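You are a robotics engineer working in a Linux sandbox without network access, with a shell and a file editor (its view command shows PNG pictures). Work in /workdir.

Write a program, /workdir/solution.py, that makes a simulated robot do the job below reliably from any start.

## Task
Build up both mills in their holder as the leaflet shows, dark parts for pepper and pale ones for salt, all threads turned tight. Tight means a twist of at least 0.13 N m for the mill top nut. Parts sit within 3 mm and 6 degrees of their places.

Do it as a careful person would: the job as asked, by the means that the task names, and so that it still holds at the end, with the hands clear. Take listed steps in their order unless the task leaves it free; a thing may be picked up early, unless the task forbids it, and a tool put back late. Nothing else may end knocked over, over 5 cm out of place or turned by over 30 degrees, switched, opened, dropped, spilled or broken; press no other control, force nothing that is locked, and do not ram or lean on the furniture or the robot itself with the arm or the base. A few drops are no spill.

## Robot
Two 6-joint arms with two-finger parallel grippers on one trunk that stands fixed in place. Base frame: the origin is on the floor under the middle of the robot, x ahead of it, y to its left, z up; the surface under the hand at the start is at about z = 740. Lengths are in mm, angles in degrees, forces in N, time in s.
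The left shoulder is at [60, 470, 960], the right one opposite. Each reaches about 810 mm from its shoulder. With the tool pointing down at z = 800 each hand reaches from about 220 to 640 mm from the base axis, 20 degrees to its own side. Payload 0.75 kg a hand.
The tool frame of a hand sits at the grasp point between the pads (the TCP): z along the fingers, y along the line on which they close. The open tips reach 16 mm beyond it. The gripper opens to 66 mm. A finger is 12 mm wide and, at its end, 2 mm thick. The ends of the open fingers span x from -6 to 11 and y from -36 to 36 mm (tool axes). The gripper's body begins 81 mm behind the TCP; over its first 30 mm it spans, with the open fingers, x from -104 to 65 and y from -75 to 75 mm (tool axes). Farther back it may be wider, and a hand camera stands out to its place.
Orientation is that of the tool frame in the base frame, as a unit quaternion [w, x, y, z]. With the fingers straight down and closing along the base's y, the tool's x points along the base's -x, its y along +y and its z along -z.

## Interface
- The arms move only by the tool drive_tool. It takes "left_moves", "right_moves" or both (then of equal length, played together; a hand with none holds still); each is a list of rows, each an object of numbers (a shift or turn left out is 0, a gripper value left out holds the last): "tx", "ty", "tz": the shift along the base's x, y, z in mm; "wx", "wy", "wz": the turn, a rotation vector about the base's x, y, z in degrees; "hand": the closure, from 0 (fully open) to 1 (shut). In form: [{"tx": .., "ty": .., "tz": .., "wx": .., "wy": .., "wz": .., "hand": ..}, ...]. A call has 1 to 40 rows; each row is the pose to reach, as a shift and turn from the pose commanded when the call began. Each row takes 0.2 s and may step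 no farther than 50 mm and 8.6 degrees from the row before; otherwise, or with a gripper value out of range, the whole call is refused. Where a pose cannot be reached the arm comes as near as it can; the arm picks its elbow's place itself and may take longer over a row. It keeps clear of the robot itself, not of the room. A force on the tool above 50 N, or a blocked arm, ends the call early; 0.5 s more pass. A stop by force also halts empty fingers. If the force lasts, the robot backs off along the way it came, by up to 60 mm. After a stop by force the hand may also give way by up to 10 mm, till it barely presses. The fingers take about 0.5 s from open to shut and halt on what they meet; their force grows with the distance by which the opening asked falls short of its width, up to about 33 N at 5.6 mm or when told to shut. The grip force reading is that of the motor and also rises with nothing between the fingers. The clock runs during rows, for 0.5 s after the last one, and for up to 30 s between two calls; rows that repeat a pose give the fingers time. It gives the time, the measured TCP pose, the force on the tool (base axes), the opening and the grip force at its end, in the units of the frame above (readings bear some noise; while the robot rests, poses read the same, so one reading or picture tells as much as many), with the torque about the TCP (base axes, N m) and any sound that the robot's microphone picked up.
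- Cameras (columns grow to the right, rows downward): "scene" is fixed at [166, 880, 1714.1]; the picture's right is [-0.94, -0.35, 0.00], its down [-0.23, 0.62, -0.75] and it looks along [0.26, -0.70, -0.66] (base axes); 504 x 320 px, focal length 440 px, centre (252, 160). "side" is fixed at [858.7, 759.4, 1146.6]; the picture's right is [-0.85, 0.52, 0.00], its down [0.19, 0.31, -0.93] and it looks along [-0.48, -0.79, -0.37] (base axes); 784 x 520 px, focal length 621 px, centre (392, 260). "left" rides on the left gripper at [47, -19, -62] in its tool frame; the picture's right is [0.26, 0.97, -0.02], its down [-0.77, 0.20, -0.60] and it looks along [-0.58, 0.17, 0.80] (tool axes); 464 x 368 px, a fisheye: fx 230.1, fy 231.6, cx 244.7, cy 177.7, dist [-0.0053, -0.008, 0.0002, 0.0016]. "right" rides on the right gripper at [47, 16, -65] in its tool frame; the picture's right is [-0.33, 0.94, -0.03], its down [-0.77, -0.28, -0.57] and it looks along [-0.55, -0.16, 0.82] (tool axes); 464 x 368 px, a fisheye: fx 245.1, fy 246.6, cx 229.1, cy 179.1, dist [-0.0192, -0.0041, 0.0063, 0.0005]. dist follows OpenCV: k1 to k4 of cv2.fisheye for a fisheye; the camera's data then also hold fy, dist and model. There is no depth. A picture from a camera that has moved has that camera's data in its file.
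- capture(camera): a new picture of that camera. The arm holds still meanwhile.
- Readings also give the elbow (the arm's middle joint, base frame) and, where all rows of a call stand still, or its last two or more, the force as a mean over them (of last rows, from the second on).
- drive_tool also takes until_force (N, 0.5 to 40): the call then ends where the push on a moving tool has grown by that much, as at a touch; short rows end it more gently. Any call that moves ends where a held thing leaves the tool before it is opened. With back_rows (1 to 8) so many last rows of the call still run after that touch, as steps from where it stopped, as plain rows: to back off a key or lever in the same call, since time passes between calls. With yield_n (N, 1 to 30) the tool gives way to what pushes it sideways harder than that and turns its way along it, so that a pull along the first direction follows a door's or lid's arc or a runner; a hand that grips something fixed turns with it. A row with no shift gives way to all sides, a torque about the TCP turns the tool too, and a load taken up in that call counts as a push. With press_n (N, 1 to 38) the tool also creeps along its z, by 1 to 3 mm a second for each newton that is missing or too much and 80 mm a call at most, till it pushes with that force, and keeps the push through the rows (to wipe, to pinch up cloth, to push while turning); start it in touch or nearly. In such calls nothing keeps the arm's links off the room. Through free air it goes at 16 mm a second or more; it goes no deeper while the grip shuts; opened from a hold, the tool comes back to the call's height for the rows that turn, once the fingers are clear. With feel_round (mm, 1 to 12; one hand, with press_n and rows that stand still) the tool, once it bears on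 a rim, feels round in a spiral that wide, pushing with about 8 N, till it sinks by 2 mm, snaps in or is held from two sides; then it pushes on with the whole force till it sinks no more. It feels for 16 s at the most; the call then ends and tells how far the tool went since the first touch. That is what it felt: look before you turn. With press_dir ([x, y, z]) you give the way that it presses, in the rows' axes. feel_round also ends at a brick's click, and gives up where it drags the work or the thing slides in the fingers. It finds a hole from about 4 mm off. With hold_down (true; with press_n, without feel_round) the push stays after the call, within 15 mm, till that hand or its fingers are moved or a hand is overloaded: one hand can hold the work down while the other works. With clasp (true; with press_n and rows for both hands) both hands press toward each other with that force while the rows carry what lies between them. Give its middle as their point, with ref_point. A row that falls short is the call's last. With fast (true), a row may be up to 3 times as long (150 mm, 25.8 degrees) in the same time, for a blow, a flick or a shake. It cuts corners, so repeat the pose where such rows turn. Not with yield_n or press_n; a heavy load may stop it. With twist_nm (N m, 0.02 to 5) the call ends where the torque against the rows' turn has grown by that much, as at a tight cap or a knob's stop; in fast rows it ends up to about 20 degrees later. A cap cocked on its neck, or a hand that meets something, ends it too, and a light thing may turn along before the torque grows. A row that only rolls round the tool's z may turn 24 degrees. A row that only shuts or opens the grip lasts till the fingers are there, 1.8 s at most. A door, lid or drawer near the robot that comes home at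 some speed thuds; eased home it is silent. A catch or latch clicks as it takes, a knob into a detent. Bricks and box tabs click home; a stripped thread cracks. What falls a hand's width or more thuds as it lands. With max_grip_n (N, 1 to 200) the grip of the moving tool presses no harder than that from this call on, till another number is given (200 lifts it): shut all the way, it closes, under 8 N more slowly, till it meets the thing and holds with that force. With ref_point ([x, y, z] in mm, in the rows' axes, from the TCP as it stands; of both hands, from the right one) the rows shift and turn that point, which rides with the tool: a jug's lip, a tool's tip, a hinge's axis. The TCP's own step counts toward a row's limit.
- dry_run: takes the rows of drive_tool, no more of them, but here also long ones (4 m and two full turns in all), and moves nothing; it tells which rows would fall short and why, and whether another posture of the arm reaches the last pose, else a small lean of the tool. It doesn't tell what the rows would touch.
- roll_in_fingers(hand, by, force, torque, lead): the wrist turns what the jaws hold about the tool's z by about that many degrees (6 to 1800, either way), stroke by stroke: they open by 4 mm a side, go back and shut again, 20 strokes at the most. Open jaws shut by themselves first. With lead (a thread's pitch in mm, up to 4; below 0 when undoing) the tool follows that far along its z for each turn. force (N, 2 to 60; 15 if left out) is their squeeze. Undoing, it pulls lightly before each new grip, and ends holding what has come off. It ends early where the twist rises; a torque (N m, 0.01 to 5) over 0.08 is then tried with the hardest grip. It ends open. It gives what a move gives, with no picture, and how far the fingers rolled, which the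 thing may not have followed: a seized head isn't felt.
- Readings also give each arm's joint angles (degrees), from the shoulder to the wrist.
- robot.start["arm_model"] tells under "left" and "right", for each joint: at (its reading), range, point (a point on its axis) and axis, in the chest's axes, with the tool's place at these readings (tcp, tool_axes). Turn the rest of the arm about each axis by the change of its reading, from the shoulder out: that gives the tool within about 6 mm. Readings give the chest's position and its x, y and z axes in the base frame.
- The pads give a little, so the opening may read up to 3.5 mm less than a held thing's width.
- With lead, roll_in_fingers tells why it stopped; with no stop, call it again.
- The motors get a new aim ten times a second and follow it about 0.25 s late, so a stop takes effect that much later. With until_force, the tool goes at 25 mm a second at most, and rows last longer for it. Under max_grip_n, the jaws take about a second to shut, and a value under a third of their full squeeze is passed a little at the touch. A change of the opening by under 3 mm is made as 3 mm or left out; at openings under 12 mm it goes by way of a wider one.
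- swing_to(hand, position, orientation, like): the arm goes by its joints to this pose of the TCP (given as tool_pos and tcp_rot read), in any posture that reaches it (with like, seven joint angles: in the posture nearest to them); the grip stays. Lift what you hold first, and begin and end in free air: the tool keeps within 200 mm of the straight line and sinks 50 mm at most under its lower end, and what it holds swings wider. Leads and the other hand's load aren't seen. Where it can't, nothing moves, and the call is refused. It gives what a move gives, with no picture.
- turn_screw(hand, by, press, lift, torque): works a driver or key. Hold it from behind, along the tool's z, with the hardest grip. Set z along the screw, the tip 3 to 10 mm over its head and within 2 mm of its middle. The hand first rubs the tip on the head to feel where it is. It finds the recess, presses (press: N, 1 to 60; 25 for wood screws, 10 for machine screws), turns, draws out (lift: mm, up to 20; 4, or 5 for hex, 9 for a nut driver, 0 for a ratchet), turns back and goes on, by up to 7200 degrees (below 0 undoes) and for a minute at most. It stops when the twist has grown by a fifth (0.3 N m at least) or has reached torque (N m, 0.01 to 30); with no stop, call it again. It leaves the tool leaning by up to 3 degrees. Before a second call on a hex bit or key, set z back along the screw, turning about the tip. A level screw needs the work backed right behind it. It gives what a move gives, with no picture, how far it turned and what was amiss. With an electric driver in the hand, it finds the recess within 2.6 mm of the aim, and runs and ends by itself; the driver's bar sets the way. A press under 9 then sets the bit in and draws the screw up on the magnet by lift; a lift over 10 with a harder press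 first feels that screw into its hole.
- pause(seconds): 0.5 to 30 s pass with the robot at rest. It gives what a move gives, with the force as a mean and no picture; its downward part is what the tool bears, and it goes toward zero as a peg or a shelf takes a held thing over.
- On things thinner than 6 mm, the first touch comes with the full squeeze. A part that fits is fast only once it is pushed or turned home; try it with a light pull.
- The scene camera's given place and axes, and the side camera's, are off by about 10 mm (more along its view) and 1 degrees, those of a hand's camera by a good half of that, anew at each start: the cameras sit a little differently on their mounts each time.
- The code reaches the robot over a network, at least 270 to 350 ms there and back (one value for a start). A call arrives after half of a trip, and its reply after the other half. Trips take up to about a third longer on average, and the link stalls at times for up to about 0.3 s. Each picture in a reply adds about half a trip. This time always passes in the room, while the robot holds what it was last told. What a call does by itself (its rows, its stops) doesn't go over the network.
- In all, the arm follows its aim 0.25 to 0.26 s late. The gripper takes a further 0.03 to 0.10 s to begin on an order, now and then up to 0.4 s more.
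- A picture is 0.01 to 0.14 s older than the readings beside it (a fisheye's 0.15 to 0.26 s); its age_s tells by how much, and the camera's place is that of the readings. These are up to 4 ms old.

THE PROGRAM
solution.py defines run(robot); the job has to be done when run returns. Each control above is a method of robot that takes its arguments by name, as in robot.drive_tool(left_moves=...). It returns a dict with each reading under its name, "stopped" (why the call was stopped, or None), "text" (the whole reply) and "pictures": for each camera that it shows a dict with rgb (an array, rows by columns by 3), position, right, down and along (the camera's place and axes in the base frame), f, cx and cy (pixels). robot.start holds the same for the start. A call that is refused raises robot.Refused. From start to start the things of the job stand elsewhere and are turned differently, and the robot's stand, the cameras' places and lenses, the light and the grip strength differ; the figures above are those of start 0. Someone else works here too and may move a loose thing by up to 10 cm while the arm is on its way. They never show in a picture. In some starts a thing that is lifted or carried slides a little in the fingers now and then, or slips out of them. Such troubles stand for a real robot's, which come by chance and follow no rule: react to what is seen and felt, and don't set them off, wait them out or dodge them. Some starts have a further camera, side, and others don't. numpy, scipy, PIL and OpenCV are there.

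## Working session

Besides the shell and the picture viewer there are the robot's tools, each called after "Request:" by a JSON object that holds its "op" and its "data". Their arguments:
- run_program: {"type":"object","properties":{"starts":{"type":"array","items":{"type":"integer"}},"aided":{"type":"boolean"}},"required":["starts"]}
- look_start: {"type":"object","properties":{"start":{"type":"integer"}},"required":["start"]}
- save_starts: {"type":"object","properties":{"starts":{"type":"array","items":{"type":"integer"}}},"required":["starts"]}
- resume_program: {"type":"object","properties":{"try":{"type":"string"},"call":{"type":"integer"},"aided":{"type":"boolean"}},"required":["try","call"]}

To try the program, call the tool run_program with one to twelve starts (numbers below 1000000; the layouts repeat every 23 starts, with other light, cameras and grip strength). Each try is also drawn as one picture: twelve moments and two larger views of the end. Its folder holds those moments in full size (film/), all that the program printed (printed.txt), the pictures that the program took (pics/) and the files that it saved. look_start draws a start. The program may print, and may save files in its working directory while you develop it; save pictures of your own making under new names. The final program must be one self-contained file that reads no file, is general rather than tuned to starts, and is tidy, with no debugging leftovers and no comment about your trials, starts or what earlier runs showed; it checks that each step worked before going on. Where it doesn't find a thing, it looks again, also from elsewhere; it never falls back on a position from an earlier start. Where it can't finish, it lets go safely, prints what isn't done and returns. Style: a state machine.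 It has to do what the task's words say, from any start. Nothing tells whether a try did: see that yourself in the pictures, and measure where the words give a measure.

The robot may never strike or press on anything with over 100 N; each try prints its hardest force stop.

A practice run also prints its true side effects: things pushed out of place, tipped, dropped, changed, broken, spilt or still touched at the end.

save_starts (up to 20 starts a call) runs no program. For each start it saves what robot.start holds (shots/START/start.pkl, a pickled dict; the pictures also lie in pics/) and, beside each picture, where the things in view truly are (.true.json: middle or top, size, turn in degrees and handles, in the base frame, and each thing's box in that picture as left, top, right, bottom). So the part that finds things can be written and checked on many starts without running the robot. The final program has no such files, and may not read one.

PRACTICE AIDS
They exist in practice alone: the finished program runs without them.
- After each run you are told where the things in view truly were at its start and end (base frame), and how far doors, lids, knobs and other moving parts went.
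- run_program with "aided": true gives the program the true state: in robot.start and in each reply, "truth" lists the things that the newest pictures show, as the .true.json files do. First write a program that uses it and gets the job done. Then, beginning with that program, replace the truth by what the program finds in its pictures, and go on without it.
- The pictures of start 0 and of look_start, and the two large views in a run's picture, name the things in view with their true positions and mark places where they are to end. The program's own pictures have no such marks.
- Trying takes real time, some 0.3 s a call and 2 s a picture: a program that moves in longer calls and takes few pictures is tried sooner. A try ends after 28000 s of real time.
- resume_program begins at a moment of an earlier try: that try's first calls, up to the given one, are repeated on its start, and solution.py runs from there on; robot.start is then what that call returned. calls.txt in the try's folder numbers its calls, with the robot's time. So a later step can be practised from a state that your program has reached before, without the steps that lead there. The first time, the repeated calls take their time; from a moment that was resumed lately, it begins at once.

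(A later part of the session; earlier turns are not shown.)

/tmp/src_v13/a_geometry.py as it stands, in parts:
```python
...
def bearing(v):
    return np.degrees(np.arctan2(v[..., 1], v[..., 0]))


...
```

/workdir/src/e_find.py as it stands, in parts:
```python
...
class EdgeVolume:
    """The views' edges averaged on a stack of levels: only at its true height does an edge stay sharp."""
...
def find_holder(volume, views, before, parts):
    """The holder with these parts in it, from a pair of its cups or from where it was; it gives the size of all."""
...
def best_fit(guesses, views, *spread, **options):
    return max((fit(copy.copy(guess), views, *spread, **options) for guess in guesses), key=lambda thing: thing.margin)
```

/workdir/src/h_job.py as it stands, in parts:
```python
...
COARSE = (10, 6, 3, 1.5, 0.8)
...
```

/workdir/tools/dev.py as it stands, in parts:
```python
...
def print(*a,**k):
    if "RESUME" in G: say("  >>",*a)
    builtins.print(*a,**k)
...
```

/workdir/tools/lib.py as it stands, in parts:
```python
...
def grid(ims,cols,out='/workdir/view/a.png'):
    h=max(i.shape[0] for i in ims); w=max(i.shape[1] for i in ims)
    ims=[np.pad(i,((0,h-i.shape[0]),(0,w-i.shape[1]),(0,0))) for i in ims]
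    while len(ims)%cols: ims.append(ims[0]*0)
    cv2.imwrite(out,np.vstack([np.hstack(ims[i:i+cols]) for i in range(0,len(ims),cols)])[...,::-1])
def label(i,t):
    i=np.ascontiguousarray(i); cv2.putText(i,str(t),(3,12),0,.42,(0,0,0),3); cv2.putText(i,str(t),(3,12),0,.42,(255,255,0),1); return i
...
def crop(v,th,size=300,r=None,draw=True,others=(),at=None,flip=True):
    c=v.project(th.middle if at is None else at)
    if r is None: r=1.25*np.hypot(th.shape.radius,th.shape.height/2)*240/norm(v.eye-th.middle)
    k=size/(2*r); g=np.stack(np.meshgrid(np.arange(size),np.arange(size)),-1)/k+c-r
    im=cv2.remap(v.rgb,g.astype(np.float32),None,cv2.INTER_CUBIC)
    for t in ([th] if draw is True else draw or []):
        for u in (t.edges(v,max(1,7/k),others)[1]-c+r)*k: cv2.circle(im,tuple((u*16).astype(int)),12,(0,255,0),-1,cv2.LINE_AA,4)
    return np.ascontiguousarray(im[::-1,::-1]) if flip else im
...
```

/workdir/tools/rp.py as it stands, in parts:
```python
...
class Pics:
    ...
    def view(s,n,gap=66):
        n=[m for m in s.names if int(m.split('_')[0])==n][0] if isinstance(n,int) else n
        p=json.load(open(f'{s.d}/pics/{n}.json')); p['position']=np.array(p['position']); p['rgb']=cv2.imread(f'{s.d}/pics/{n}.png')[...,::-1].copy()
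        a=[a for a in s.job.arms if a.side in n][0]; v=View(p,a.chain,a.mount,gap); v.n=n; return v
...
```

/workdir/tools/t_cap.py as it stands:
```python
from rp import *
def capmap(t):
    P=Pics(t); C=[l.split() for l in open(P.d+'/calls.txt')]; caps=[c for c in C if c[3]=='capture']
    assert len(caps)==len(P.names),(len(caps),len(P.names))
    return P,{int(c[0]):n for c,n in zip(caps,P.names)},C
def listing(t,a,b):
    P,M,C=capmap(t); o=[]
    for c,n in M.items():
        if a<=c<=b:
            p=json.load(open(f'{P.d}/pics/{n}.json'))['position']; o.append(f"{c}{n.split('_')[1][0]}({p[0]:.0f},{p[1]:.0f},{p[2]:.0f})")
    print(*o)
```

Request:
{"op": "run_program", "data": {"starts": [116,117,118,119,120,121,122,123]}}

```text
start 116: the program ran to its end; ended at 2359 s after 1374 calls; force stops 0; side effects: none; picture: runs/058_start116/film.png
truly, at the start (base frame, mm): mill holder middle [517.0, -44.0, 761.0], turned -20.0 degrees; pepper grinder shaft middle [583.0, 161.0, 830.0], turned -14.0 degrees; pepper grinder ring middle [401.0, 150.0, 762.0], turned -169.0 degrees; mill spring middle [450.0, 218.0, 767.0], turned -145.0 degrees; pepper mill body middle [579.0, 286.0, 804.0], turned 48.0 degrees; shaft guide middle [519.0, -238.0, 762.0], turned -67.0 degrees; pepper mill head middle [378.0, 337.0, 764.0], turned -24.0 degrees; salt grinder shaft middle [630.0, -209.0, 830.0], turned -48.0 degrees; salt grinder ring middle [524.0, 204.0, 762.0], turned 143.0 degrees; mill spring middle [579.0, -216.0, 767.0], turned 61.0 degrees; salt mill body middle [466.0, -416.0, 797.0], turned -66.0 degrees; shaft guide middle [582.0, -262.0, 762.0], turned 135.0 degrees; salt mill head middle [502.0, -323.0, 771.0], turned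 -160.0 degrees; mill top nut middle [457.0, 103.0, 763.0], turned 73.0 degrees; mill top nut middle [692.0, -411.0, 755.0], turned 148.0 degrees; parts board middle [584.0, -298.0, 757.0], turned -69.0 degrees
truly, at the end (base frame, mm): mill holder middle [511.0, -47.0, 761.0], turned -19.0 degrees; pepper grinder shaft middle [463.0, -25.0, 837.0], turned 157.0 degrees; pepper grinder ring middle [463.0, -25.0, 775.0], turned -173.0 degrees; mill spring middle [463.0, -25.0, 795.0], turned 179.0 degrees; pepper mill body middle [463.0, -24.0, 818.0], turned -45.0 degrees; shaft guide middle [563.0, -59.0, 870.0], turned -46.0 degrees; pepper mill head middle [463.0, -25.0, 885.0], turned -28.0 degrees; salt grinder shaft middle [562.0, -59.0, 837.0], turned -22.0 degrees; salt grinder ring middle [562.0, -59.0, 775.0], turned 36.0 degrees; mill spring middle [562.0, -58.0, 795.0], turned 101.0 degrees; salt mill body middle [563.0, -59.0, 818.0], turned -70.0 degrees; shaft guide middle [463.0, -25.0, 870.0], turned -104.0 degrees; salt mill head middle [563.0, -59.0, 885.0], turned -105.0 degrees; mill top nut middle [463.0, -25.0, 912.0], turned -22.0 degrees; mill top nut middle [562.0, -59.0, 912.0], turned -169.0 degrees; parts board middle [491.0, 201.0, 757.0], turned -72.0 degrees
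tow: the holder isn't where it should be
pick: the guide isn't where it was
pepper nut: tight, the wrist read 0.35 N m
salt nut: tight, the wrist read 0.44 N m
pepper mill: built up and tight
salt mill: built up and tight

start 117: the program ran to its end; ended at 1742 s after 1018 calls; force stops 0; side effects: none; picture: runs/058_start117/film.png
truly, at the start (base frame, mm): mill holder middle [514.0, -52.0, 764.0], turned 133.0 degrees; pepper grinder shaft middle [604.0, -206.0, 836.0], turned 179.0 degrees; pepper grinder ring middle [459.0, 136.0, 765.0], turned -55.0 degrees; mill spring middle [415.0, 251.0, 771.0], turned -83.0 degrees; pepper mill body middle [478.0, 371.0, 801.0], turned 6.0 degrees; shaft guide middle [577.0, 346.0, 764.0], turned -43.0 degrees; pepper mill head middle [638.0, -388.0, 775.0], turned 59.0 degrees; salt grinder shaft middle [617.0, 160.0, 836.0], turned 121.0 degrees; salt grinder ring middle [664.0, -222.0, 762.0], turned 101.0 degrees; mill spring middle [480.0, -342.0, 771.0], turned 58.0 degrees; salt mill body middle [638.0, -304.0, 809.0], turned -88.0 degrees; shaft guide middle [437.0, -404.0, 758.0], turned 75.0 degrees; salt mill head middle [491.0, 209.0, 775.0], turned -34.0 degrees; mill top nut middle [591.0, 228.0, 766.0], turned 21.0 degrees; mill top nut middle [445.0, -251.0, 766.0], turned 118.0 degrees; parts board middle [529.0, 217.0, 760.0], turned -81.0 degrees
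truly, at the end (base frame, mm): mill holder middle [507.0, -52.0, 764.0], turned 134.0 degrees; pepper grinder shaft middle [542.0, -94.0, 843.0], turned -171.0 degrees; pepper grinder ring middle [542.0, -94.0, 779.0], turned -84.0 degrees; mill spring middle [541.0, -94.0, 800.0], turned -121.0 degrees; pepper mill body middle [541.0, -94.0, 823.0], turned -128.0 degrees; shaft guide middle [542.0, -94.0, 878.0], turned -1.0 degrees; pepper mill head middle [542.0, -94.0, 893.0], turned 148.0 degrees; salt grinder shaft middle [466.0, -16.0, 843.0], turned 69.0 degrees; salt grinder ring middle [466.0, -15.0, 779.0], turned 103.0 degrees; mill spring middle [466.0, -15.0, 800.0], turned 127.0 degrees; salt mill body middle [466.0, -15.0, 823.0], turned -75.0 degrees; shaft guide middle [466.0, -16.0, 878.0], turned 43.0 degrees; salt mill head middle [466.0, -16.0, 893.0], turned -79.0 degrees; mill top nut middle [466.0, -16.0, 921.0], turned -167.0 degrees; mill top nut middle [542.0, -94.0, 921.0], turned 170.0 degrees; parts board middle [559.0, -300.0, 760.0], turned -68.0 degrees
pepper nut: tight, the wrist read 0.29 N m
salt nut: tight, the wrist read 0.39 N m
pepper mill: built up and tight
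salt mill: built up and tight

start 118: the program ran to its end; ended at 1755 s after 1081 calls; force stops 0; side effects: none; picture: runs/058_start118/film.png
truly, at the start (base frame, mm): mill holder middle [494.0, -87.0, 745.0], turned 32.0 degrees; pepper grinder shaft middle [582.0, 99.0, 815.0], turned 173.0 degrees; pepper grinder ring middle [482.0, -276.0, 746.0], turned -177.0 degrees; mill spring middle [428.0, 322.0, 744.0], turned 0.0 degrees; pepper mill body middle [410.0, 147.0, 789.0], turned -74.0 degrees; shaft guide middle [535.0, 316.0, 738.0], turned 24.0 degrees; pepper mill head middle [382.0, 268.0, 753.0], turned -22.0 degrees; salt grinder shaft middle [586.0, -276.0, 815.0], turned -122.0 degrees; salt grinder ring middle [560.0, 155.0, 746.0], turned 25.0 degrees; mill spring middle [576.0, -443.0, 752.0], turned 47.0 degrees; salt mill body middle [618.0, -376.0, 789.0], turned -172.0 degrees; shaft guide middle [434.0, -368.0, 746.0], turned 57.0 degrees; salt mill head middle [507.0, -393.0, 755.0], turned 82.0 degrees; mill top nut middle [478.0, 168.0, 747.0], turned -69.0 degrees; mill top nut middle [382.0, -455.0, 739.0], turned -80.0 degrees; parts board middle [507.0, 169.0, 741.0], turned -92.0 degrees
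truly, at the end (base frame, mm): mill holder middle [495.0, -92.0, 745.0], turned 33.0 degrees; pepper grinder shaft middle [447.0, -116.0, 822.0], turned 147.0 degrees; pepper grinder ring middle [447.0, -116.0, 759.0], turned -101.0 degrees; mill spring middle [446.0, -116.0, 780.0], turned 56.0 degrees; pepper mill body middle [447.0, -117.0, 803.0], turned -11.0 degrees; shaft guide middle [446.0, -117.0, 857.0], turned -33.0 degrees; pepper mill head middle [446.0, -117.0, 872.0], turned 39.0 degrees; salt grinder shaft middle [537.0, -58.0, 822.0], turned -93.0 degrees; salt grinder ring middle [537.0, -57.0, 759.0], turned 41.0 degrees; mill spring middle [537.0, -58.0, 780.0], turned -178.0 degrees; salt mill body middle [537.0, -58.0, 803.0], turned -172.0 degrees; shaft guide middle [537.0, -58.0, 857.0], turned 93.0 degrees; salt mill head middle [537.0, -59.0, 872.0], turned 130.0 degrees; mill top nut middle [447.0, -116.0, 899.0], turned 120.0 degrees; mill top nut middle [537.0, -58.0, 899.0], turned 110.0 degrees; parts board middle [518.0, -353.0, 741.0], turned -83.0 degrees
salt nut: tight, the wrist read 0.38 N m
pepper nut: tight, the wrist read 0.39 N m
pepper mill: built up and tight
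salt mill: built up and tight

start 119: the simulator could not run this start; take another

start 120: the program ran to its end; ended at 1776 s after 1027 calls; force stops 0; side effects: none; picture: runs/058_start120/film.png
truly, at the start (base frame, mm): mill holder middle [512.0, -58.0, 746.0], turned -82.0 degrees; pepper grinder shaft middle [612.0, -284.0, 818.0], turned 159.0 degrees; pepper grinder ring middle [415.0, -412.0, 747.0], turned 97.0 degrees; mill spring middle [448.0, 342.0, 745.0], turned -91.0 degrees; pepper mill body middle [561.0, 306.0, 792.0], turned -24.0 degrees; shaft guide middle [434.0, 165.0, 748.0], turned -140.0 degrees; pepper mill head middle [552.0, -393.0, 757.0], turned 127.0 degrees; salt grinder shaft middle [622.0, 142.0, 818.0], turned -30.0 degrees; salt grinder ring middle [620.0, -202.0, 739.0], turned -46.0 degrees; mill spring middle [524.0, -289.0, 753.0], turned -73.0 degrees; salt mill body middle [504.0, -240.0, 792.0], turned 28.0 degrees; shaft guide middle [635.0, 259.0, 748.0], turned -159.0 degrees; salt mill head middle [561.0, 173.0, 757.0], turned 160.0 degrees; mill top nut middle [564.0, 237.0, 749.0], turned -170.0 degrees; mill top nut middle [434.0, -246.0, 749.0], turned 71.0 degrees; cruet middle [499.0, 792.0, 787.0], turned -94.0 degrees
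truly, at the end (base frame, mm): mill holder middle [509.0, -58.0, 746.0], turned -82.0 degrees; pepper grinder shaft middle [506.0, -3.0, 825.0], turned -147.0 degrees; pepper grinder ring middle [506.0, -3.0, 761.0], turned 76.0 degrees; mill spring middle [505.0, -3.0, 782.0], turned -147.0 degrees; pepper mill body middle [506.0, -4.0, 806.0], turned -88.0 degrees; shaft guide middle [522.0, -111.0, 860.0], turned -112.0 degrees; pepper mill head middle [506.0, -4.0, 876.0], turned 129.0 degrees; salt grinder shaft middle [522.0, -112.0, 825.0], turned 33.0 degrees; salt grinder ring middle [522.0, -111.0, 761.0], turned -38.0 degrees; mill spring middle [521.0, -111.0, 782.0], turned -41.0 degrees; salt mill body middle [522.0, -111.0, 806.0], turned 37.0 degrees; shaft guide middle [506.0, -3.0, 860.0], turned -129.0 degrees; salt mill head middle [523.0, -111.0, 876.0], turned 153.0 degrees; mill top nut middle [506.0, -3.0, 903.0], turned -133.0 degrees; mill top nut middle [522.0, -112.0, 903.0], turned 4.0 degrees; parts board middle [521.0, -336.0, 742.0], turned -102.0 degrees
pepper nut: tight, the wrist read 0.28 N m
salt nut: tight, the wrist read 0.31 N m
pepper mill: built up and tight
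salt mill: built up and tight

start 121: the program ran to its end; ended at 2058 s after 1203 calls; force stops 0; side effects: none; picture: runs/058_start121/film.png
truly, at the start (base frame, mm): mill holder middle [493.0, 30.0, 761.0], turned 40.0 degrees; pepper grinder shaft middle [588.0, 205.0, 831.0], turned -49.0 degrees; pepper grinder ring middle [464.0, 432.0, 755.0], turned 127.0 degrees; mill spring middle [540.0, 323.0, 768.0], turned 103.0 degrees; pepper mill body middle [539.0, 444.0, 798.0], turned 127.0 degrees; shaft guide middle [578.0, -230.0, 763.0], turned 94.0 degrees; pepper mill head middle [560.0, -295.0, 772.0], turned -134.0 degrees; salt grinder shaft middle [615.0, -143.0, 831.0], turned -174.0 degrees; salt grinder ring middle [429.0, 184.0, 762.0], turned 76.0 degrees; mill spring middle [484.0, -142.0, 768.0], turned -131.0 degrees; salt mill body middle [646.0, -206.0, 805.0], turned -154.0 degrees; shaft guide middle [463.0, -347.0, 759.0], turned -102.0 degrees; salt mill head middle [612.0, 297.0, 772.0], turned -115.0 degrees; mill top nut middle [489.0, 182.0, 764.0], turned 175.0 degrees; mill top nut middle [462.0, -202.0, 764.0], turned 37.0 degrees; parts board middle [516.0, 276.0, 758.0], turned -93.0 degrees
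truly, at the end (base frame, mm): mill holder middle [391.0, -8.0, 761.0], turned 38.0 degrees; pepper grinder shaft middle [346.0, -36.0, 838.0], turned -87.0 degrees; pepper grinder ring middle [345.0, -36.0, 776.0], turned -17.0 degrees; mill spring middle [429.0, 28.0, 796.0], turned -19.0 degrees; pepper mill body middle [346.0, -36.0, 819.0], turned -33.0 degrees; shaft guide middle [430.0, 28.0, 872.0], turned 134.0 degrees; pepper mill head middle [346.0, -36.0, 887.0], turned -68.0 degrees; salt grinder shaft middle [430.0, 28.0, 838.0], turned -86.0 degrees; salt grinder ring middle [429.0, 28.0, 776.0], turned 23.0 degrees; mill spring middle [345.0, -36.0, 796.0], turned -98.0 degrees; salt mill body middle [430.0, 29.0, 819.0], turned -145.0 degrees; shaft guide middle [346.0, -37.0, 872.0], turned -63.0 degrees; salt mill head middle [429.0, 28.0, 887.0], turned 177.0 degrees; mill top nut middle [430.0, 28.0, 913.0], turned -8.0 degrees; mill top nut middle [346.0, -36.0, 913.0], turned 168.0 degrees; parts board middle [516.0, 276.0, 758.0], turned -93.0 degrees
tow: the holder isn't where it should be
pepper nut: tight, the wrist read 0.26 N m
salt nut: tight, the wrist read 0.30 N m
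pepper mill: built up and tight
salt mill: built up and tight

start 122: the program ran to its end; ended at 2126 s after 1241 calls; force stops 0; side effects: none; picture: runs/058_start122/film.png
truly, at the start (base frame, mm): mill holder middle [540.0, -51.0, 753.0], turned -3.0 degrees; pepper grinder shaft middle [583.0, 180.0, 822.0], turned -69.0 degrees; pepper grinder ring middle [499.0, -230.0, 754.0], turned 48.0 degrees; mill spring middle [621.0, 201.0, 760.0], turned -31.0 degrees; pepper mill body middle [427.0, 363.0, 789.0], turned 24.0 degrees; shaft guide middle [528.0, 380.0, 747.0], turned -18.0 degrees; pepper mill head middle [412.0, 251.0, 764.0], turned -103.0 degrees; salt grinder shaft middle [620.0, -187.0, 822.0], turned -60.0 degrees; salt grinder ring middle [570.0, -223.0, 754.0], turned -23.0 degrees; mill spring middle [518.0, -385.0, 760.0], turned -117.0 degrees; salt mill body middle [387.0, -154.0, 763.0], turned 53.0 degrees; shaft guide middle [478.0, 227.0, 755.0], turned -149.0 degrees; salt mill head middle [462.0, -400.0, 756.0], turned 13.0 degrees; mill top nut middle [558.0, 302.0, 756.0], turned -127.0 degrees; mill top nut middle [695.0, -407.0, 748.0], turned 91.0 degrees; parts board middle [567.0, -271.0, 750.0], turned -74.0 degrees
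truly, at the end (base frame, mm): mill holder middle [534.0, -51.0, 753.0], turned -6.0 degrees; pepper grinder shaft middle [483.0, -41.0, 828.0], turned -130.0 degrees; pepper grinder ring middle [483.0, -41.0, 768.0], turned 60.0 degrees; mill spring middle [483.0, -40.0, 787.0], turned -77.0 degrees; pepper mill body middle [483.0, -42.0, 810.0], turned 31.0 degrees; shaft guide middle [586.0, -52.0, 862.0], turned -142.0 degrees; pepper mill head middle [483.0, -41.0, 876.0], turned -95.0 degrees; salt grinder shaft middle [586.0, -52.0, 828.0], turned -10.0 degrees; salt grinder ring middle [586.0, -51.0, 768.0], turned 123.0 degrees; mill spring middle [586.0, -52.0, 787.0], turned 44.0 degrees; salt mill body middle [586.0, -52.0, 810.0], turned -23.0 degrees; shaft guide middle [483.0, -41.0, 862.0], turned 121.0 degrees; salt mill head middle [586.0, -53.0, 876.0], turned -32.0 degrees; mill top nut middle [483.0, -41.0, 903.0], turned 133.0 degrees; mill top nut middle [586.0, -52.0, 903.0], turned 81.0 degrees; parts board middle [528.0, 225.0, 750.0], turned -80.0 degrees
tow: the holder isn't where it should be
run_down: stopped in row 4 (left hand): the held thing left the tool; the commanded pose is now the measured one
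tighten: stopped in row 3 (left hand): the held thing left the tool; the commanded pose is now the measured one
pepper nut: tight, the wrist read 0.35 N m
salt nut: tight, the wrist read 0.29 N m
pepper mill: built up and tight
salt mill: built up and tight

start 123: the program ran to its end; ended at 3261 s after 1819 calls; force stops 0; side effects: none; picture: runs/058_start123/film.png
truly, at the start (base frame, mm): mill holder middle [552.0, -46.0, 759.0], turned 120.0 degrees; pepper grinder shaft middle [634.0, 120.0, 829.0], turned -11.0 degrees; pepper grinder ring middle [449.0, 371.0, 753.0], turned -144.0 degrees; mill spring middle [631.0, 210.0, 766.0], turned -50.0 degrees; pepper mill body middle [583.0, 247.0, 803.0], turned -10.0 degrees; shaft guide middle [491.0, 146.0, 761.0], turned 36.0 degrees; pepper mill head middle [425.0, 129.0, 766.0], turned 74.0 degrees; salt grinder shaft middle [593.0, -248.0, 829.0], turned -81.0 degrees; salt grinder ring middle [384.0, -390.0, 758.0], turned 159.0 degrees; mill spring middle [513.0, -242.0, 766.0], turned -83.0 degrees; salt mill body middle [689.0, -285.0, 770.0], turned -105.0 degrees; shaft guide middle [382.0, -319.0, 759.0], turned 50.0 degrees; salt mill head middle [493.0, -303.0, 770.0], turned -58.0 degrees; mill top nut middle [535.0, 348.0, 754.0], turned 27.0 degrees; mill top nut middle [548.0, -455.0, 754.0], turned 48.0 degrees; parts board middle [563.0, 192.0, 755.0], turned -93.0 degrees
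truly, at the end (base frame, mm): mill holder middle [520.0, -51.0, 759.0], turned 120.0 degrees; pepper grinder shaft middle [542.0, -99.0, 836.0], turned -124.0 degrees; pepper grinder ring middle [542.0, -99.0, 774.0], turned -113.0 degrees; mill spring middle [488.0, -7.0, 794.0], turned -129.0 degrees; pepper mill body middle [541.0, -99.0, 817.0], turned -25.0 degrees; shaft guide middle [488.0, -7.0, 870.0], turned -13.0 degrees; pepper mill head middle [542.0, -99.0, 885.0], turned 71.0 degrees; salt grinder shaft middle [488.0, -7.0, 836.0], turned -4.0 degrees; salt grinder ring middle [489.0, -7.0, 774.0], turned -8.0 degrees; mill spring middle [542.0, -98.0, 794.0], turned -14.0 degrees; salt mill body middle [489.0, -6.0, 817.0], turned 141.0 degrees; shaft guide middle [542.0, -99.0, 870.0], turned 111.0 degrees; salt mill head middle [488.0, -7.0, 885.0], turned 12.0 degrees; mill top nut middle [488.0, -7.0, 912.0], turned -75.0 degrees; mill top nut middle [542.0, -99.0, 912.0], turned 47.0 degrees; parts board middle [506.0, -301.0, 755.0], turned -101.0 degrees
salt nut: tight, the wrist read 0.29 N m
study: no clear way for the hand
study: no clear way for the hand
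pepper nut: tight, the wrist read 0.35 N m
pepper mill: built up and tight
salt mill: built up and tight
```

```bash
cd /workdir/tools; cmp ../solution.py ../runs/058_start121/solution.py && echo unchanged; sed -n '/def tow(/,/def fetch/p' ../src/h_job.py
```

```text
unchanged
    def tow(self):
        """Spread the fingertips in one cup and slide the empty holder to where both hands reach it from above."""
        nuts = [part for part in self.loose if part.kind == "nut"]
        room = self.room(self.built())
        tracks = tow_tracks(np.r_[self.boards, room.points], self.arms, self.holder, nuts, self.random)
        arm, poses = hold_in_cup(room, self.arms, tracks)
        self.use(arm)
        point, axes = poses[0]
        point = point + self.measure_holder([self.look_from(point - 45 * axes[:, 2], axes, TOWING_GAP)])
        self.origin = self.origin or self.holder
        arm.straight(point + 18 * Z, axes)
        self.release = TOWING_GAP - 8
        arm.advance(TIPS, point + axes @ TIPS, -Z, (12, 7, 3, 0))
        arm.fingers(60, 8)
        if not TOWING_GAP < arm.gap < 55:
            raise Trouble("the fingers aren't in the cup")
        self.drag(poses)
        return self.choose

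    def fetch(self):
```

Request:
{"op": "save_starts", "data": {"starts": [116,121,122,123]}}

```text
shots/116: start.pkl, pics/000_scene.true.json, pics/000_right.true.json, pics/000_left.true.json, pics/000_side.true.json
shots/121: start.pkl, pics/000_scene.true.json, pics/000_right.true.json, pics/000_left.true.json, pics/000_side.true.json
shots/122: start.pkl, pics/000_scene.true.json, pics/000_right.true.json, pics/000_left.true.json, pics/000_side.true.json
shots/123: start.pkl, pics/000_scene.true.json, pics/000_right.true.json, pics/000_left.true.json, pics/000_side.true.json
```

```bash
cd /workdir/tools; ./py <<'E'
from t_cap import *
ims=[]
for s in (121,116,122):
    P,M,C=capmap(f'058_start{s}'); N=P.names; H=[]
    for a in (0,29):
        V=[P.view(n) for n in N[a:a+28]]; h=find_holder(EdgeVolume(V,P.job.table),V,None,[]); H.append(h)
        print(s,'survey',a,h.middle,'%.0f'%bearing(h.axes[:,0]),'%.2f'%h.margin)
    for k,h in ((28,H[0]),(57,H[1])):
        v=P.view(N[k],32); f=best_fit([h],[v],(6,6,1),0,spin=4,blurs=COARSE); print('  tow view',k,f.middle,'%.2f'%f.margin)
        ims.append(label(crop(v,h,400,r=190),f'{s} {k}'))
grid(ims,4)
E
```

```text
121 survey 0 [493.6  29.7 745.1] 40 0.32
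121 survey 29 [402.6  -7.8 745.6] 39 0.28
  tow view 28 [489.7  26.8 745.4] 0.02
  tow view 57 [403.4  -7.9 746. ] 0.42
116 survey 0 [513.2 -46.5 745.2] -20 0.36
116 survey 29 [358.6 -36.5 744.9] -8 0.31
  tow view 28 [512.4 -46.9 745.7] 0.30
  tow view 57 [361.4 -37.1 744.9] 0.16
122 survey 0 [537.7 -53.8 738.8] -3 0.35
122 survey 29 [366.9  -4.8 739.1] -11 0.33
  tow view 28 [536.9 -54.  738.8] 0.36
  tow view 57 [368.3  -7.3 739. ] 0.20
```

View /workdir/view/a.png

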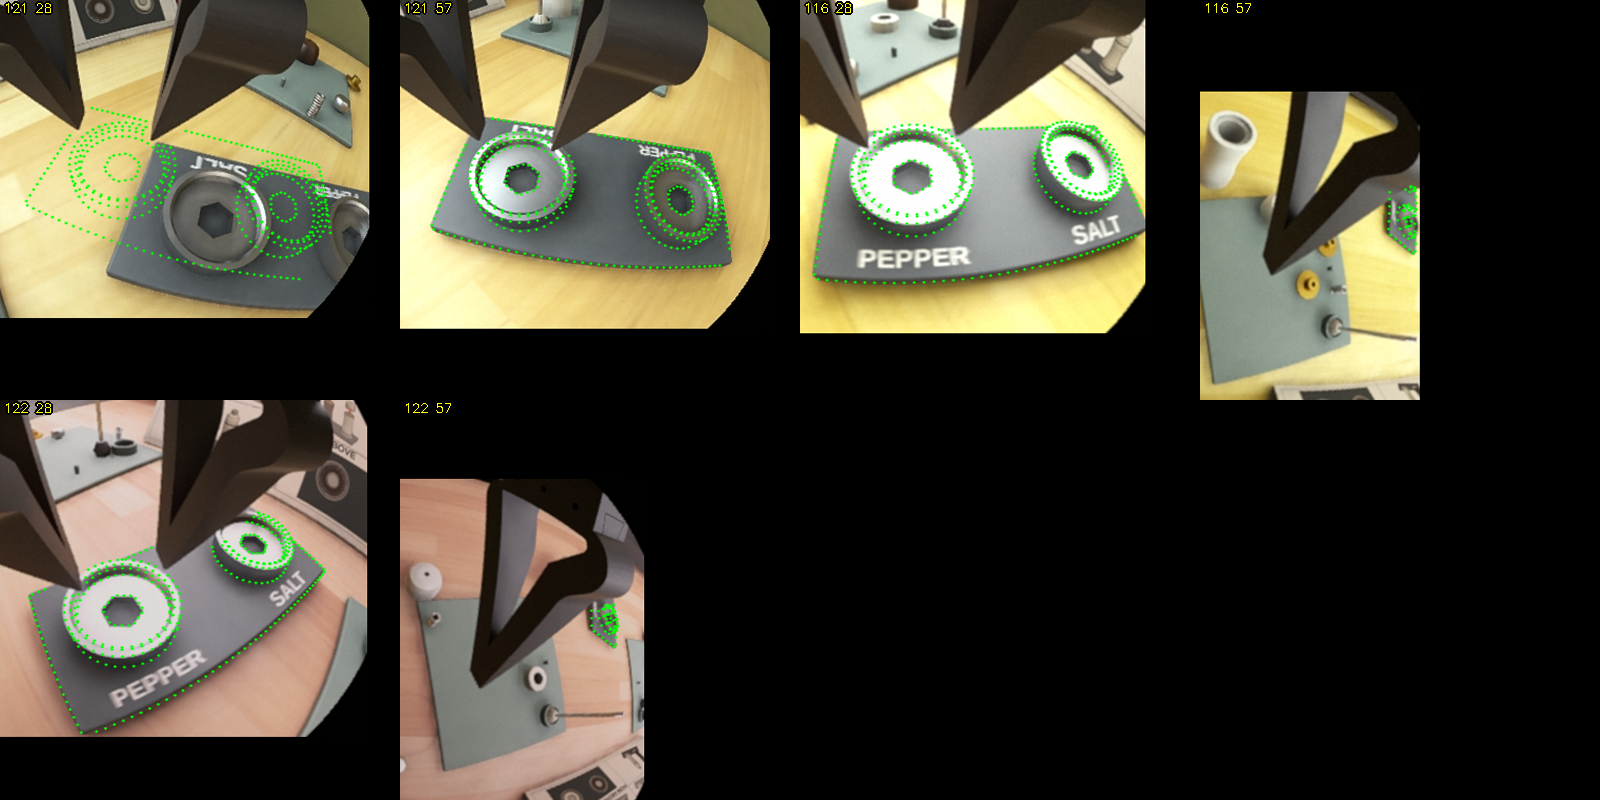

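```bash
cmp /workdir/solution.py /workdir/runs/058_start121/solution.py && echo unchanged
```

```text
unchanged
```

Request:
{"op": "run_program", "data": {"starts": [124,125,126,127,128,129,130,131]}}

```text
start 124: the program ran to its end; ended at 1598 s after 978 calls; force stops 0; side effects: none; picture: runs/060_start124/film.png
truly, at the start (base frame, mm): mill holder middle [534.0, -18.0, 764.0], turned 158.0 degrees; pepper grinder shaft middle [595.0, 180.0, 833.0], turned -36.0 degrees; pepper grinder ring middle [483.0, 381.0, 757.0], turned -1.0 degrees; mill spring middle [421.0, 185.0, 771.0], turned -104.0 degrees; pepper mill body middle [372.0, 363.0, 800.0], turned 110.0 degrees; shaft guide middle [453.0, 307.0, 765.0], turned 51.0 degrees; pepper mill head middle [471.0, 222.0, 774.0], turned 124.0 degrees; salt grinder shaft middle [622.0, -232.0, 833.0], turned 57.0 degrees; salt grinder ring middle [668.0, -380.0, 757.0], turned -178.0 degrees; mill spring middle [625.0, -303.0, 771.0], turned 38.0 degrees; salt mill body middle [557.0, -384.0, 807.0], turned -122.0 degrees; shaft guide middle [459.0, -222.0, 765.0], turned 126.0 degrees; salt mill head middle [531.0, -300.0, 774.0], turned -175.0 degrees; mill top nut middle [427.0, 110.0, 766.0], turned -18.0 degrees; mill top nut middle [414.0, -250.0, 759.0], turned 74.0 degrees; parts board middle [507.0, 228.0, 760.0], turned -77.0 degrees
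truly, at the end (base frame, mm): mill holder middle [531.0, -20.0, 764.0], turned 158.0 degrees; pepper grinder shaft middle [578.0, -44.0, 839.0], turned -81.0 degrees; pepper grinder ring middle [578.0, -43.0, 778.0], turned -39.0 degrees; mill spring middle [481.0, -5.0, 798.0], turned 152.0 degrees; pepper mill body middle [577.0, -44.0, 821.0], turned 40.0 degrees; shaft guide middle [480.0, -5.0, 873.0], turned -43.0 degrees; pepper mill head middle [578.0, -44.0, 887.0], turned 56.0 degrees; salt grinder shaft middle [481.0, -5.0, 839.0], turned 94.0 degrees; salt grinder ring middle [481.0, -5.0, 778.0], turned 167.0 degrees; mill spring middle [579.0, -44.0, 798.0], turned 126.0 degrees; salt mill body middle [481.0, -5.0, 821.0], turned -8.0 degrees; shaft guide middle [578.0, -44.0, 873.0], turned 131.0 degrees; salt mill head middle [480.0, -5.0, 887.0], turned -76.0 degrees; mill top nut middle [481.0, -5.0, 914.0], turned -6.0 degrees; mill top nut middle [578.0, -44.0, 914.0], turned -58.0 degrees; parts board middle [507.0, 228.0, 760.0], turned -77.0 degrees
salt nut: tight, the wrist read 0.33 N m
pepper nut: tight, the wrist read 0.31 N m
pepper mill: built up and tight
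salt mill: built up and tight

start 125: the program ran to its end; ended at 2108 s after 1229 calls; force stops 0; side effects: none; picture: runs/060_start125/film.png
truly, at the start (base frame, mm): mill holder middle [557.0, -28.0, 755.0], turned -61.0 degrees; pepper grinder shaft middle [575.0, 144.0, 822.0], turned -56.0 degrees; pepper grinder ring middle [484.0, 376.0, 748.0], turned -7.0 degrees; mill spring middle [565.0, 174.0, 761.0], turned -95.0 degrees; pepper mill body middle [458.0, 238.0, 797.0], turned 156.0 degrees; shaft guide middle [535.0, 309.0, 756.0], turned -167.0 degrees; pepper mill head middle [414.0, 189.0, 765.0], turned 13.0 degrees; salt grinder shaft middle [633.0, -209.0, 822.0], turned 72.0 degrees; salt grinder ring middle [468.0, -185.0, 748.0], turned 12.0 degrees; mill spring middle [618.0, -300.0, 761.0], turned 136.0 degrees; salt mill body middle [683.0, -459.0, 765.0], turned -175.0 degrees; shaft guide middle [460.0, -263.0, 756.0], turned 107.0 degrees; salt mill head middle [531.0, -388.0, 765.0], turned 29.0 degrees; mill top nut middle [532.0, 116.0, 757.0], turned 113.0 degrees; mill top nut middle [556.0, -319.0, 757.0], turned 30.0 degrees; parts board middle [580.0, -291.0, 751.0], turned -74.0 degrees
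truly, at the end (base frame, mm): mill holder middle [553.0, -33.0, 755.0], turned -60.0 degrees; pepper grinder shaft middle [531.0, 13.0, 828.0], turned 179.0 degrees; pepper grinder ring middle [531.0, 13.0, 769.0], turned -160.0 degrees; mill spring middle [532.0, 14.0, 788.0], turned -143.0 degrees; pepper mill body middle [531.0, 13.0, 810.0], turned 160.0 degrees; shaft guide middle [531.0, 13.0, 861.0], turned 133.0 degrees; pepper mill head middle [531.0, 14.0, 875.0], turned -4.0 degrees; salt grinder shaft middle [583.0, -75.0, 828.0], turned 122.0 degrees; salt grinder ring middle [582.0, -75.0, 769.0], turned 70.0 degrees; mill spring middle [582.0, -75.0, 788.0], turned -177.0 degrees; salt mill body middle [583.0, -75.0, 810.0], turned -142.0 degrees; shaft guide middle [583.0, -75.0, 861.0], turned 116.0 degrees; salt mill head middle [582.0, -75.0, 875.0], turned 70.0 degrees; mill top nut middle [531.0, 13.0, 901.0], turned 172.0 degrees; mill top nut middle [583.0, -75.0, 901.0], turned 39.0 degrees; parts board middle [511.0, 217.0, 751.0], turned -97.0 degrees
pick: the nut isn't where it was
pick: the nut isn't where it was
salt nut: tight, the wrist read 0.36 N m
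pepper nut: tight, the wrist read 0.34 N m
pepper mill: built up and tight
salt mill: built up and tight

start 126: the program ran to its end; ended at 2039 s after 1156 calls; force stops 0; side effects: none; picture: runs/060_start126/film.png
truly, at the start (base frame, mm): mill holder middle [532.0, -167.0, 752.0], turned -7.0 degrees; pepper grinder shaft middle [596.0, -362.0, 821.0], turned 177.0 degrees; pepper grinder ring middle [527.0, 243.0, 745.0], turned -103.0 degrees; mill spring middle [479.0, 250.0, 751.0], turned 166.0 degrees; pepper mill body middle [451.0, -489.0, 795.0], turned 111.0 degrees; shaft guide middle [497.0, 16.0, 753.0], turned -142.0 degrees; pepper mill head middle [583.0, 166.0, 762.0], turned 33.0 degrees; salt grinder shaft middle [635.0, -19.0, 821.0], turned -36.0 degrees; salt grinder ring middle [478.0, -286.0, 745.0], turned 150.0 degrees; mill spring middle [428.0, -450.0, 758.0], turned 37.0 degrees; salt mill body middle [683.0, 127.0, 795.0], turned 60.0 degrees; shaft guide middle [417.0, -387.0, 753.0], turned 79.0 degrees; salt mill head middle [525.0, -434.0, 762.0], turned 37.0 degrees; mill top nut middle [619.0, 89.0, 754.0], turned -91.0 degrees; mill top nut middle [552.0, -535.0, 754.0], turned -177.0 degrees; parts board middle [514.0, -421.0, 748.0], turned -96.0 degrees
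truly, at the end (base frame, mm): mill holder middle [525.0, -168.0, 752.0], turned -7.0 degrees; pepper grinder shaft middle [473.0, -157.0, 828.0], turned -12.0 degrees; pepper grinder ring middle [473.0, -156.0, 766.0], turned 178.0 degrees; mill spring middle [472.0, -156.0, 786.0], turned -175.0 degrees; pepper mill body middle [473.0, -157.0, 809.0], turned -91.0 degrees; shaft guide middle [473.0, -156.0, 862.0], turned -149.0 degrees; pepper mill head middle [473.0, -156.0, 877.0], turned -6.0 degrees; salt grinder shaft middle [578.0, -169.0, 828.0], turned 109.0 degrees; salt grinder ring middle [577.0, -169.0, 766.0], turned -114.0 degrees; mill spring middle [578.0, -169.0, 786.0], turned 160.0 degrees; salt mill body middle [578.0, -169.0, 809.0], turned 22.0 degrees; shaft guide middle [578.0, -169.0, 862.0], turned 22.0 degrees; salt mill head middle [577.0, -169.0, 877.0], turned 72.0 degrees; mill top nut middle [473.0, -157.0, 904.0], turned -4.0 degrees; mill top nut middle [578.0, -169.0, 904.0], turned -118.0 degrees; parts board middle [515.0, -421.0, 748.0], turned -96.0 degrees
pepper nut: tight, the wrist read 0.34 N m
salt nut: tight, the wrist read 0.28 N m
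put_back: the holder isn't where it should be
pepper mill: built up and tight
salt mill: built up and tight

start 127: the program ran to its end; ended at 1647 s after 972 calls; force stops 0; side effects: none; picture: runs/060_start127/film.png
truly, at the start (base frame, mm): mill holder middle [511.0, -68.0, 750.0], turned -93.0 degrees; pepper grinder shaft middle [574.0, 104.0, 820.0], turned -134.0 degrees; pepper grinder ring middle [607.0, 320.0, 744.0], turned 69.0 degrees; mill spring middle [402.0, 330.0, 749.0], turned 127.0 degrees; pepper mill body middle [497.0, 277.0, 794.0], turned 99.0 degrees; shaft guide middle [411.0, 120.0, 752.0], turned -116.0 degrees; pepper mill head middle [412.0, 261.0, 761.0], turned 140.0 degrees; salt grinder shaft middle [591.0, -308.0, 820.0], turned 92.0 degrees; salt grinder ring middle [535.0, -315.0, 751.0], turned 69.0 degrees; salt mill body middle [588.0, -469.0, 794.0], turned -35.0 degrees; shaft guide middle [434.0, -286.0, 752.0], turned 151.0 degrees; salt mill head middle [464.0, -409.0, 761.0], turned -45.0 degrees; mill top nut middle [450.0, 147.0, 752.0], turned -20.0 degrees; mill top nut middle [496.0, -264.0, 752.0], turned -144.0 degrees; parts board middle [508.0, 181.0, 746.0], turned -98.0 degrees; parts board middle [504.0, -359.0, 746.0], turned -102.0 degrees
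truly, at the end (base frame, mm): mill holder middle [508.0, -69.0, 750.0], turned -92.0 degrees; pepper grinder shaft middle [514.0, -17.0, 827.0], turned -157.0 degrees; pepper grinder ring middle [514.0, -17.0, 765.0], turned 8.0 degrees; mill spring middle [511.0, -123.0, 785.0], turned 76.0 degrees; pepper mill body middle [514.0, -16.0, 808.0], turned 81.0 degrees; shaft guide middle [511.0, -122.0, 861.0], turned -65.0 degrees; pepper mill head middle [514.0, -16.0, 875.0], turned 108.0 degrees; salt grinder shaft middle [511.0, -122.0, 827.0], turned -157.0 degrees; salt grinder ring middle [511.0, -122.0, 765.0], turned 145.0 degrees; salt mill body middle [511.0, -122.0, 808.0], turned 85.0 degrees; shaft guide middle [514.0, -16.0, 861.0], turned 120.0 degrees; salt mill head middle [511.0, -122.0, 875.0], turned 12.0 degrees; mill top nut middle [514.0, -17.0, 902.0], turned 148.0 degrees; mill top nut middle [511.0, -122.0, 902.0], turned -111.0 degrees; parts board middle [504.0, -358.0, 746.0], turned -102.0 degrees; parts board middle [508.0, 181.0, 746.0], turned -98.0 degrees
pepper nut: tight, the wrist read 0.38 N m
salt nut: tight, the wrist read 0.34 N m
pepper mill: built up and tight
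salt mill: built up and tight

start 128: the program ran to its end; ended at 2405 s after 1354 calls; force stops 0; side effects: none; picture: runs/060_start128/film.png
truly, at the start (base frame, mm): mill holder middle [518.0, -84.0, 756.0], turned -172.0 degrees; pepper grinder shaft middle [595.0, 124.0, 826.0], turned -160.0 degrees; pepper grinder ring middle [487.0, 332.0, 749.0], turned -172.0 degrees; mill spring middle [541.0, 143.0, 763.0], turned -32.0 degrees; pepper mill body middle [570.0, 262.0, 800.0], turned -156.0 degrees; shaft guide middle [482.0, 110.0, 757.0], turned 113.0 degrees; pepper mill head middle [407.0, 316.0, 759.0], turned 175.0 degrees; salt grinder shaft middle [684.0, -281.0, 826.0], turned 72.0 degrees; salt grinder ring middle [653.0, -207.0, 749.0], turned 170.0 degrees; mill spring middle [596.0, -294.0, 763.0], turned 59.0 degrees; salt mill body middle [757.0, -401.0, 783.0], turned 91.0 degrees; shaft guide middle [573.0, -231.0, 757.0], turned -116.0 degrees; salt mill head middle [564.0, -336.0, 766.0], turned 113.0 degrees; mill top nut middle [493.0, 235.0, 758.0], turned -43.0 degrees; mill top nut middle [469.0, -269.0, 750.0], turned -168.0 degrees; parts board middle [596.0, -334.0, 752.0], turned -101.0 degrees
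truly, at the end (base frame, mm): mill holder middle [512.0, -85.0, 756.0], turned -173.0 degrees; pepper grinder shaft middle [566.0, -83.0, 833.0], turned 123.0 degrees; pepper grinder ring middle [565.0, -82.0, 770.0], turned -144.0 degrees; mill spring middle [565.0, -82.0, 791.0], turned -108.0 degrees; pepper mill body middle [566.0, -83.0, 814.0], turned -134.0 degrees; shaft guide middle [459.0, -96.0, 868.0], turned -164.0 degrees; pepper mill head middle [566.0, -83.0, 883.0], turned -120.0 degrees; salt grinder shaft middle [459.0, -97.0, 833.0], turned -118.0 degrees; salt grinder ring middle [459.0, -97.0, 770.0], turned -122.0 degrees; mill spring middle [459.0, -96.0, 791.0], turned 157.0 degrees; salt mill body middle [459.0, -97.0, 814.0], turned -73.0 degrees; shaft guide middle [566.0, -83.0, 868.0], turned -78.0 degrees; salt mill head middle [459.0, -96.0, 883.0], turned 135.0 degrees; mill top nut middle [459.0, -97.0, 910.0], turned -68.0 degrees; mill top nut middle [566.0, -83.0, 910.0], turned 164.0 degrees; parts board middle [507.0, 178.0, 752.0], turned -80.0 degrees
aim: the shaft isn't where it was
pepper nut: tight, the wrist read 0.34 N m
salt nut: tight, the wrist read 0.46 N m
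put_back: the holder isn't where it should be
pepper mill: built up and tight
salt mill: built up and tight

start 129: the program ran to its end; ended at 1628 s after 991 calls; force stops 0; side effects: none; picture: runs/060_start129/film.png
truly, at the start (base frame, mm): mill holder middle [519.0, -34.0, 759.0], turned -178.0 degrees; pepper grinder shaft middle [624.0, 131.0, 828.0], turned 37.0 degrees; pepper grinder ring middle [641.0, -326.0, 760.0], turned -108.0 degrees; mill spring middle [533.0, 181.0, 765.0], turned 99.0 degrees; pepper mill body middle [623.0, 263.0, 802.0], turned -100.0 degrees; shaft guide middle [579.0, 186.0, 760.0], turned 64.0 degrees; pepper mill head middle [430.0, 274.0, 769.0], turned -107.0 degrees; salt grinder shaft middle [628.0, -239.0, 828.0], turned 60.0 degrees; salt grinder ring middle [499.0, -326.0, 760.0], turned 17.0 degrees; mill spring middle [580.0, -258.0, 765.0], turned 150.0 degrees; salt mill body middle [687.0, -297.0, 802.0], turned -86.0 degrees; shaft guide middle [491.0, 145.0, 760.0], turned 135.0 degrees; salt mill head middle [514.0, -216.0, 769.0], turned 27.0 degrees; mill top nut middle [449.0, 221.0, 761.0], turned 55.0 degrees; mill top nut middle [520.0, -432.0, 753.0], turned -24.0 degrees; parts board middle [545.0, 193.0, 755.0], turned -86.0 degrees
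truly, at the end (base frame, mm): mill holder middle [515.0, -37.0, 759.0], turned -177.0 degrees; pepper grinder shaft middle [568.0, -39.0, 834.0], turned -62.0 degrees; pepper grinder ring middle [568.0, -39.0, 773.0], turned -29.0 degrees; mill spring middle [463.0, -45.0, 793.0], turned 40.0 degrees; pepper mill body middle [567.0, -40.0, 815.0], turned -116.0 degrees; shaft guide middle [568.0, -40.0, 868.0], turned -38.0 degrees; pepper mill head middle [568.0, -40.0, 883.0], turned -179.0 degrees; salt grinder shaft middle [463.0, -45.0, 834.0], turned -122.0 degrees; salt grinder ring middle [463.0, -44.0, 773.0], turned 50.0 degrees; mill spring middle [568.0, -39.0, 793.0], turned -156.0 degrees; salt mill body middle [463.0, -44.0, 815.0], turned -25.0 degrees; shaft guide middle [463.0, -44.0, 868.0], turned 46.0 degrees; salt mill head middle [463.0, -44.0, 883.0], turned 39.0 degrees; mill top nut middle [463.0, -45.0, 909.0], turned 141.0 degrees; mill top nut middle [568.0, -39.0, 909.0], turned 173.0 degrees; parts board middle [582.0, -292.0, 755.0], turned -82.0 degrees
salt nut: tight, the wrist read 0.31 N m
pepper nut: tight, the wrist read 0.29 N m
pepper mill: built up and tight
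salt mill: built up and tight

start 130: the program ran to its end; ended at 1880 s after 1088 calls; force stops 0; side effects: none; picture: runs/060_start130/film.png
truly, at the start (base frame, mm): mill holder middle [473.0, -30.0, 746.0], turned -17.0 degrees; pepper grinder shaft middle [576.0, -189.0, 816.0], turned 129.0 degrees; pepper grinder ring middle [479.0, 404.0, 739.0], turned 155.0 degrees; mill spring middle [483.0, 166.0, 753.0], turned -137.0 degrees; pepper mill body middle [498.0, 234.0, 790.0], turned 180.0 degrees; shaft guide middle [415.0, 271.0, 748.0], turned 85.0 degrees; pepper mill head middle [410.0, 340.0, 757.0], turned -145.0 degrees; salt grinder shaft middle [590.0, 188.0, 816.0], turned -41.0 degrees; salt grinder ring middle [484.0, -284.0, 747.0], turned 97.0 degrees; mill spring middle [653.0, -139.0, 745.0], turned 124.0 degrees; salt mill body middle [350.0, -355.0, 756.0], turned -73.0 degrees; shaft guide middle [436.0, -268.0, 748.0], turned -154.0 degrees; salt mill head middle [520.0, -341.0, 757.0], turned 81.0 degrees; mill top nut middle [589.0, 226.0, 748.0], turned 133.0 degrees; mill top nut middle [503.0, -234.0, 748.0], turned -34.0 degrees; parts board middle [518.0, -272.0, 742.0], turned -77.0 degrees
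truly, at the end (base frame, mm): mill holder middle [389.0, -21.0, 746.0], turned -16.0 degrees; pepper grinder shaft middle [339.0, -1.0, 822.0], turned -81.0 degrees; pepper grinder ring middle [338.0, -2.0, 761.0], turned 152.0 degrees; mill spring middle [339.0, -2.0, 781.0], turned 143.0 degrees; pepper mill body middle [339.0, -2.0, 804.0], turned 178.0 degrees; shaft guide middle [339.0, -2.0, 857.0], turned 38.0 degrees; pepper mill head middle [338.0, -2.0, 871.0], turned 137.0 degrees; salt grinder shaft middle [441.0, -31.0, 822.0], turned -81.0 degrees; salt grinder ring middle [440.0, -32.0, 761.0], turned 72.0 degrees; mill spring middle [440.0, -32.0, 781.0], turned 162.0 degrees; salt mill body middle [440.0, -31.0, 804.0], turned 117.0 degrees; shaft guide middle [440.0, -31.0, 857.0], turned 118.0 degrees; salt mill head middle [440.0, -31.0, 871.0], turned 164.0 degrees; mill top nut middle [339.0, -1.0, 898.0], turned -121.0 degrees; mill top nut middle [441.0, -31.0, 898.0], turned -18.0 degrees; parts board middle [518.0, -271.0, 742.0], turned -77.0 degrees
tow: the holder isn't where it should be
salt nut: tight, the wrist read 0.37 N m
pepper nut: tight, the wrist read 0.37 N m
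pepper mill: built up and tight
salt mill: built up and tight

start 131: the program ran to its end; ended at 2199 s after 1286 calls; force stops 0; side effects: none; picture: runs/060_start131/film.png
truly, at the start (base frame, mm): mill holder middle [503.0, -99.0, 745.0], turned 152.0 degrees; pepper grinder shaft middle [664.0, 83.0, 813.0], turned 139.0 degrees; pepper grinder ring middle [606.0, 177.0, 746.0], turned 4.0 degrees; mill spring middle [600.0, 331.0, 744.0], turned -10.0 degrees; pepper mill body middle [555.0, 72.0, 788.0], turned 18.0 degrees; shaft guide middle [473.0, 211.0, 747.0], turned 176.0 degrees; pepper mill head middle [616.0, 253.0, 756.0], turned -129.0 degrees; salt grinder shaft middle [624.0, -326.0, 813.0], turned 47.0 degrees; salt grinder ring middle [491.0, -265.0, 746.0], turned -1.0 degrees; mill spring middle [415.0, -444.0, 744.0], turned 32.0 degrees; salt mill body middle [591.0, -396.0, 788.0], turned -38.0 degrees; shaft guide middle [401.0, -364.0, 744.0], turned 97.0 degrees; salt mill head middle [571.0, -442.0, 756.0], turned 93.0 degrees; mill top nut middle [661.0, 126.0, 747.0], turned 87.0 degrees; mill top nut middle [510.0, -392.0, 747.0], turned -176.0 degrees; parts board middle [532.0, -360.0, 742.0], turned -111.0 degrees
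truly, at the end (base frame, mm): mill holder middle [450.0, -22.0, 745.0], turned 150.0 degrees; pepper grinder shaft middle [492.0, -52.0, 819.0], turned 87.0 degrees; pepper grinder ring middle [492.0, -52.0, 759.0], turned -41.0 degrees; mill spring middle [493.0, -51.0, 779.0], turned -25.0 degrees; pepper mill body middle [492.0, -53.0, 801.0], turned 18.0 degrees; shaft guide middle [492.0, -52.0, 852.0], turned 138.0 degrees; pepper mill head middle [493.0, -52.0, 867.0], turned 169.0 degrees; salt grinder shaft middle [403.0, 0.0, 819.0], turned -154.0 degrees; salt grinder ring middle [403.0, -1.0, 759.0], turned 105.0 degrees; mill spring middle [404.0, 0.0, 779.0], turned -166.0 degrees; salt mill body middle [404.0, 0.0, 801.0], turned -41.0 degrees; shaft guide middle [404.0, 0.0, 852.0], turned 64.0 degrees; salt mill head middle [404.0, 0.0, 867.0], turned 76.0 degrees; mill top nut middle [492.0, -52.0, 893.0], turned 50.0 degrees; mill top nut middle [403.0, 0.0, 893.0], turned 175.0 degrees; parts board middle [532.0, -359.0, 742.0], turned -111.0 degrees
tow: the holder isn't where it should be
salt nut: tight, the wrist read 0.34 N m
pepper nut: tight, the wrist read 0.36 N m
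pepper mill: built up and tight
salt mill: built up and tight
```

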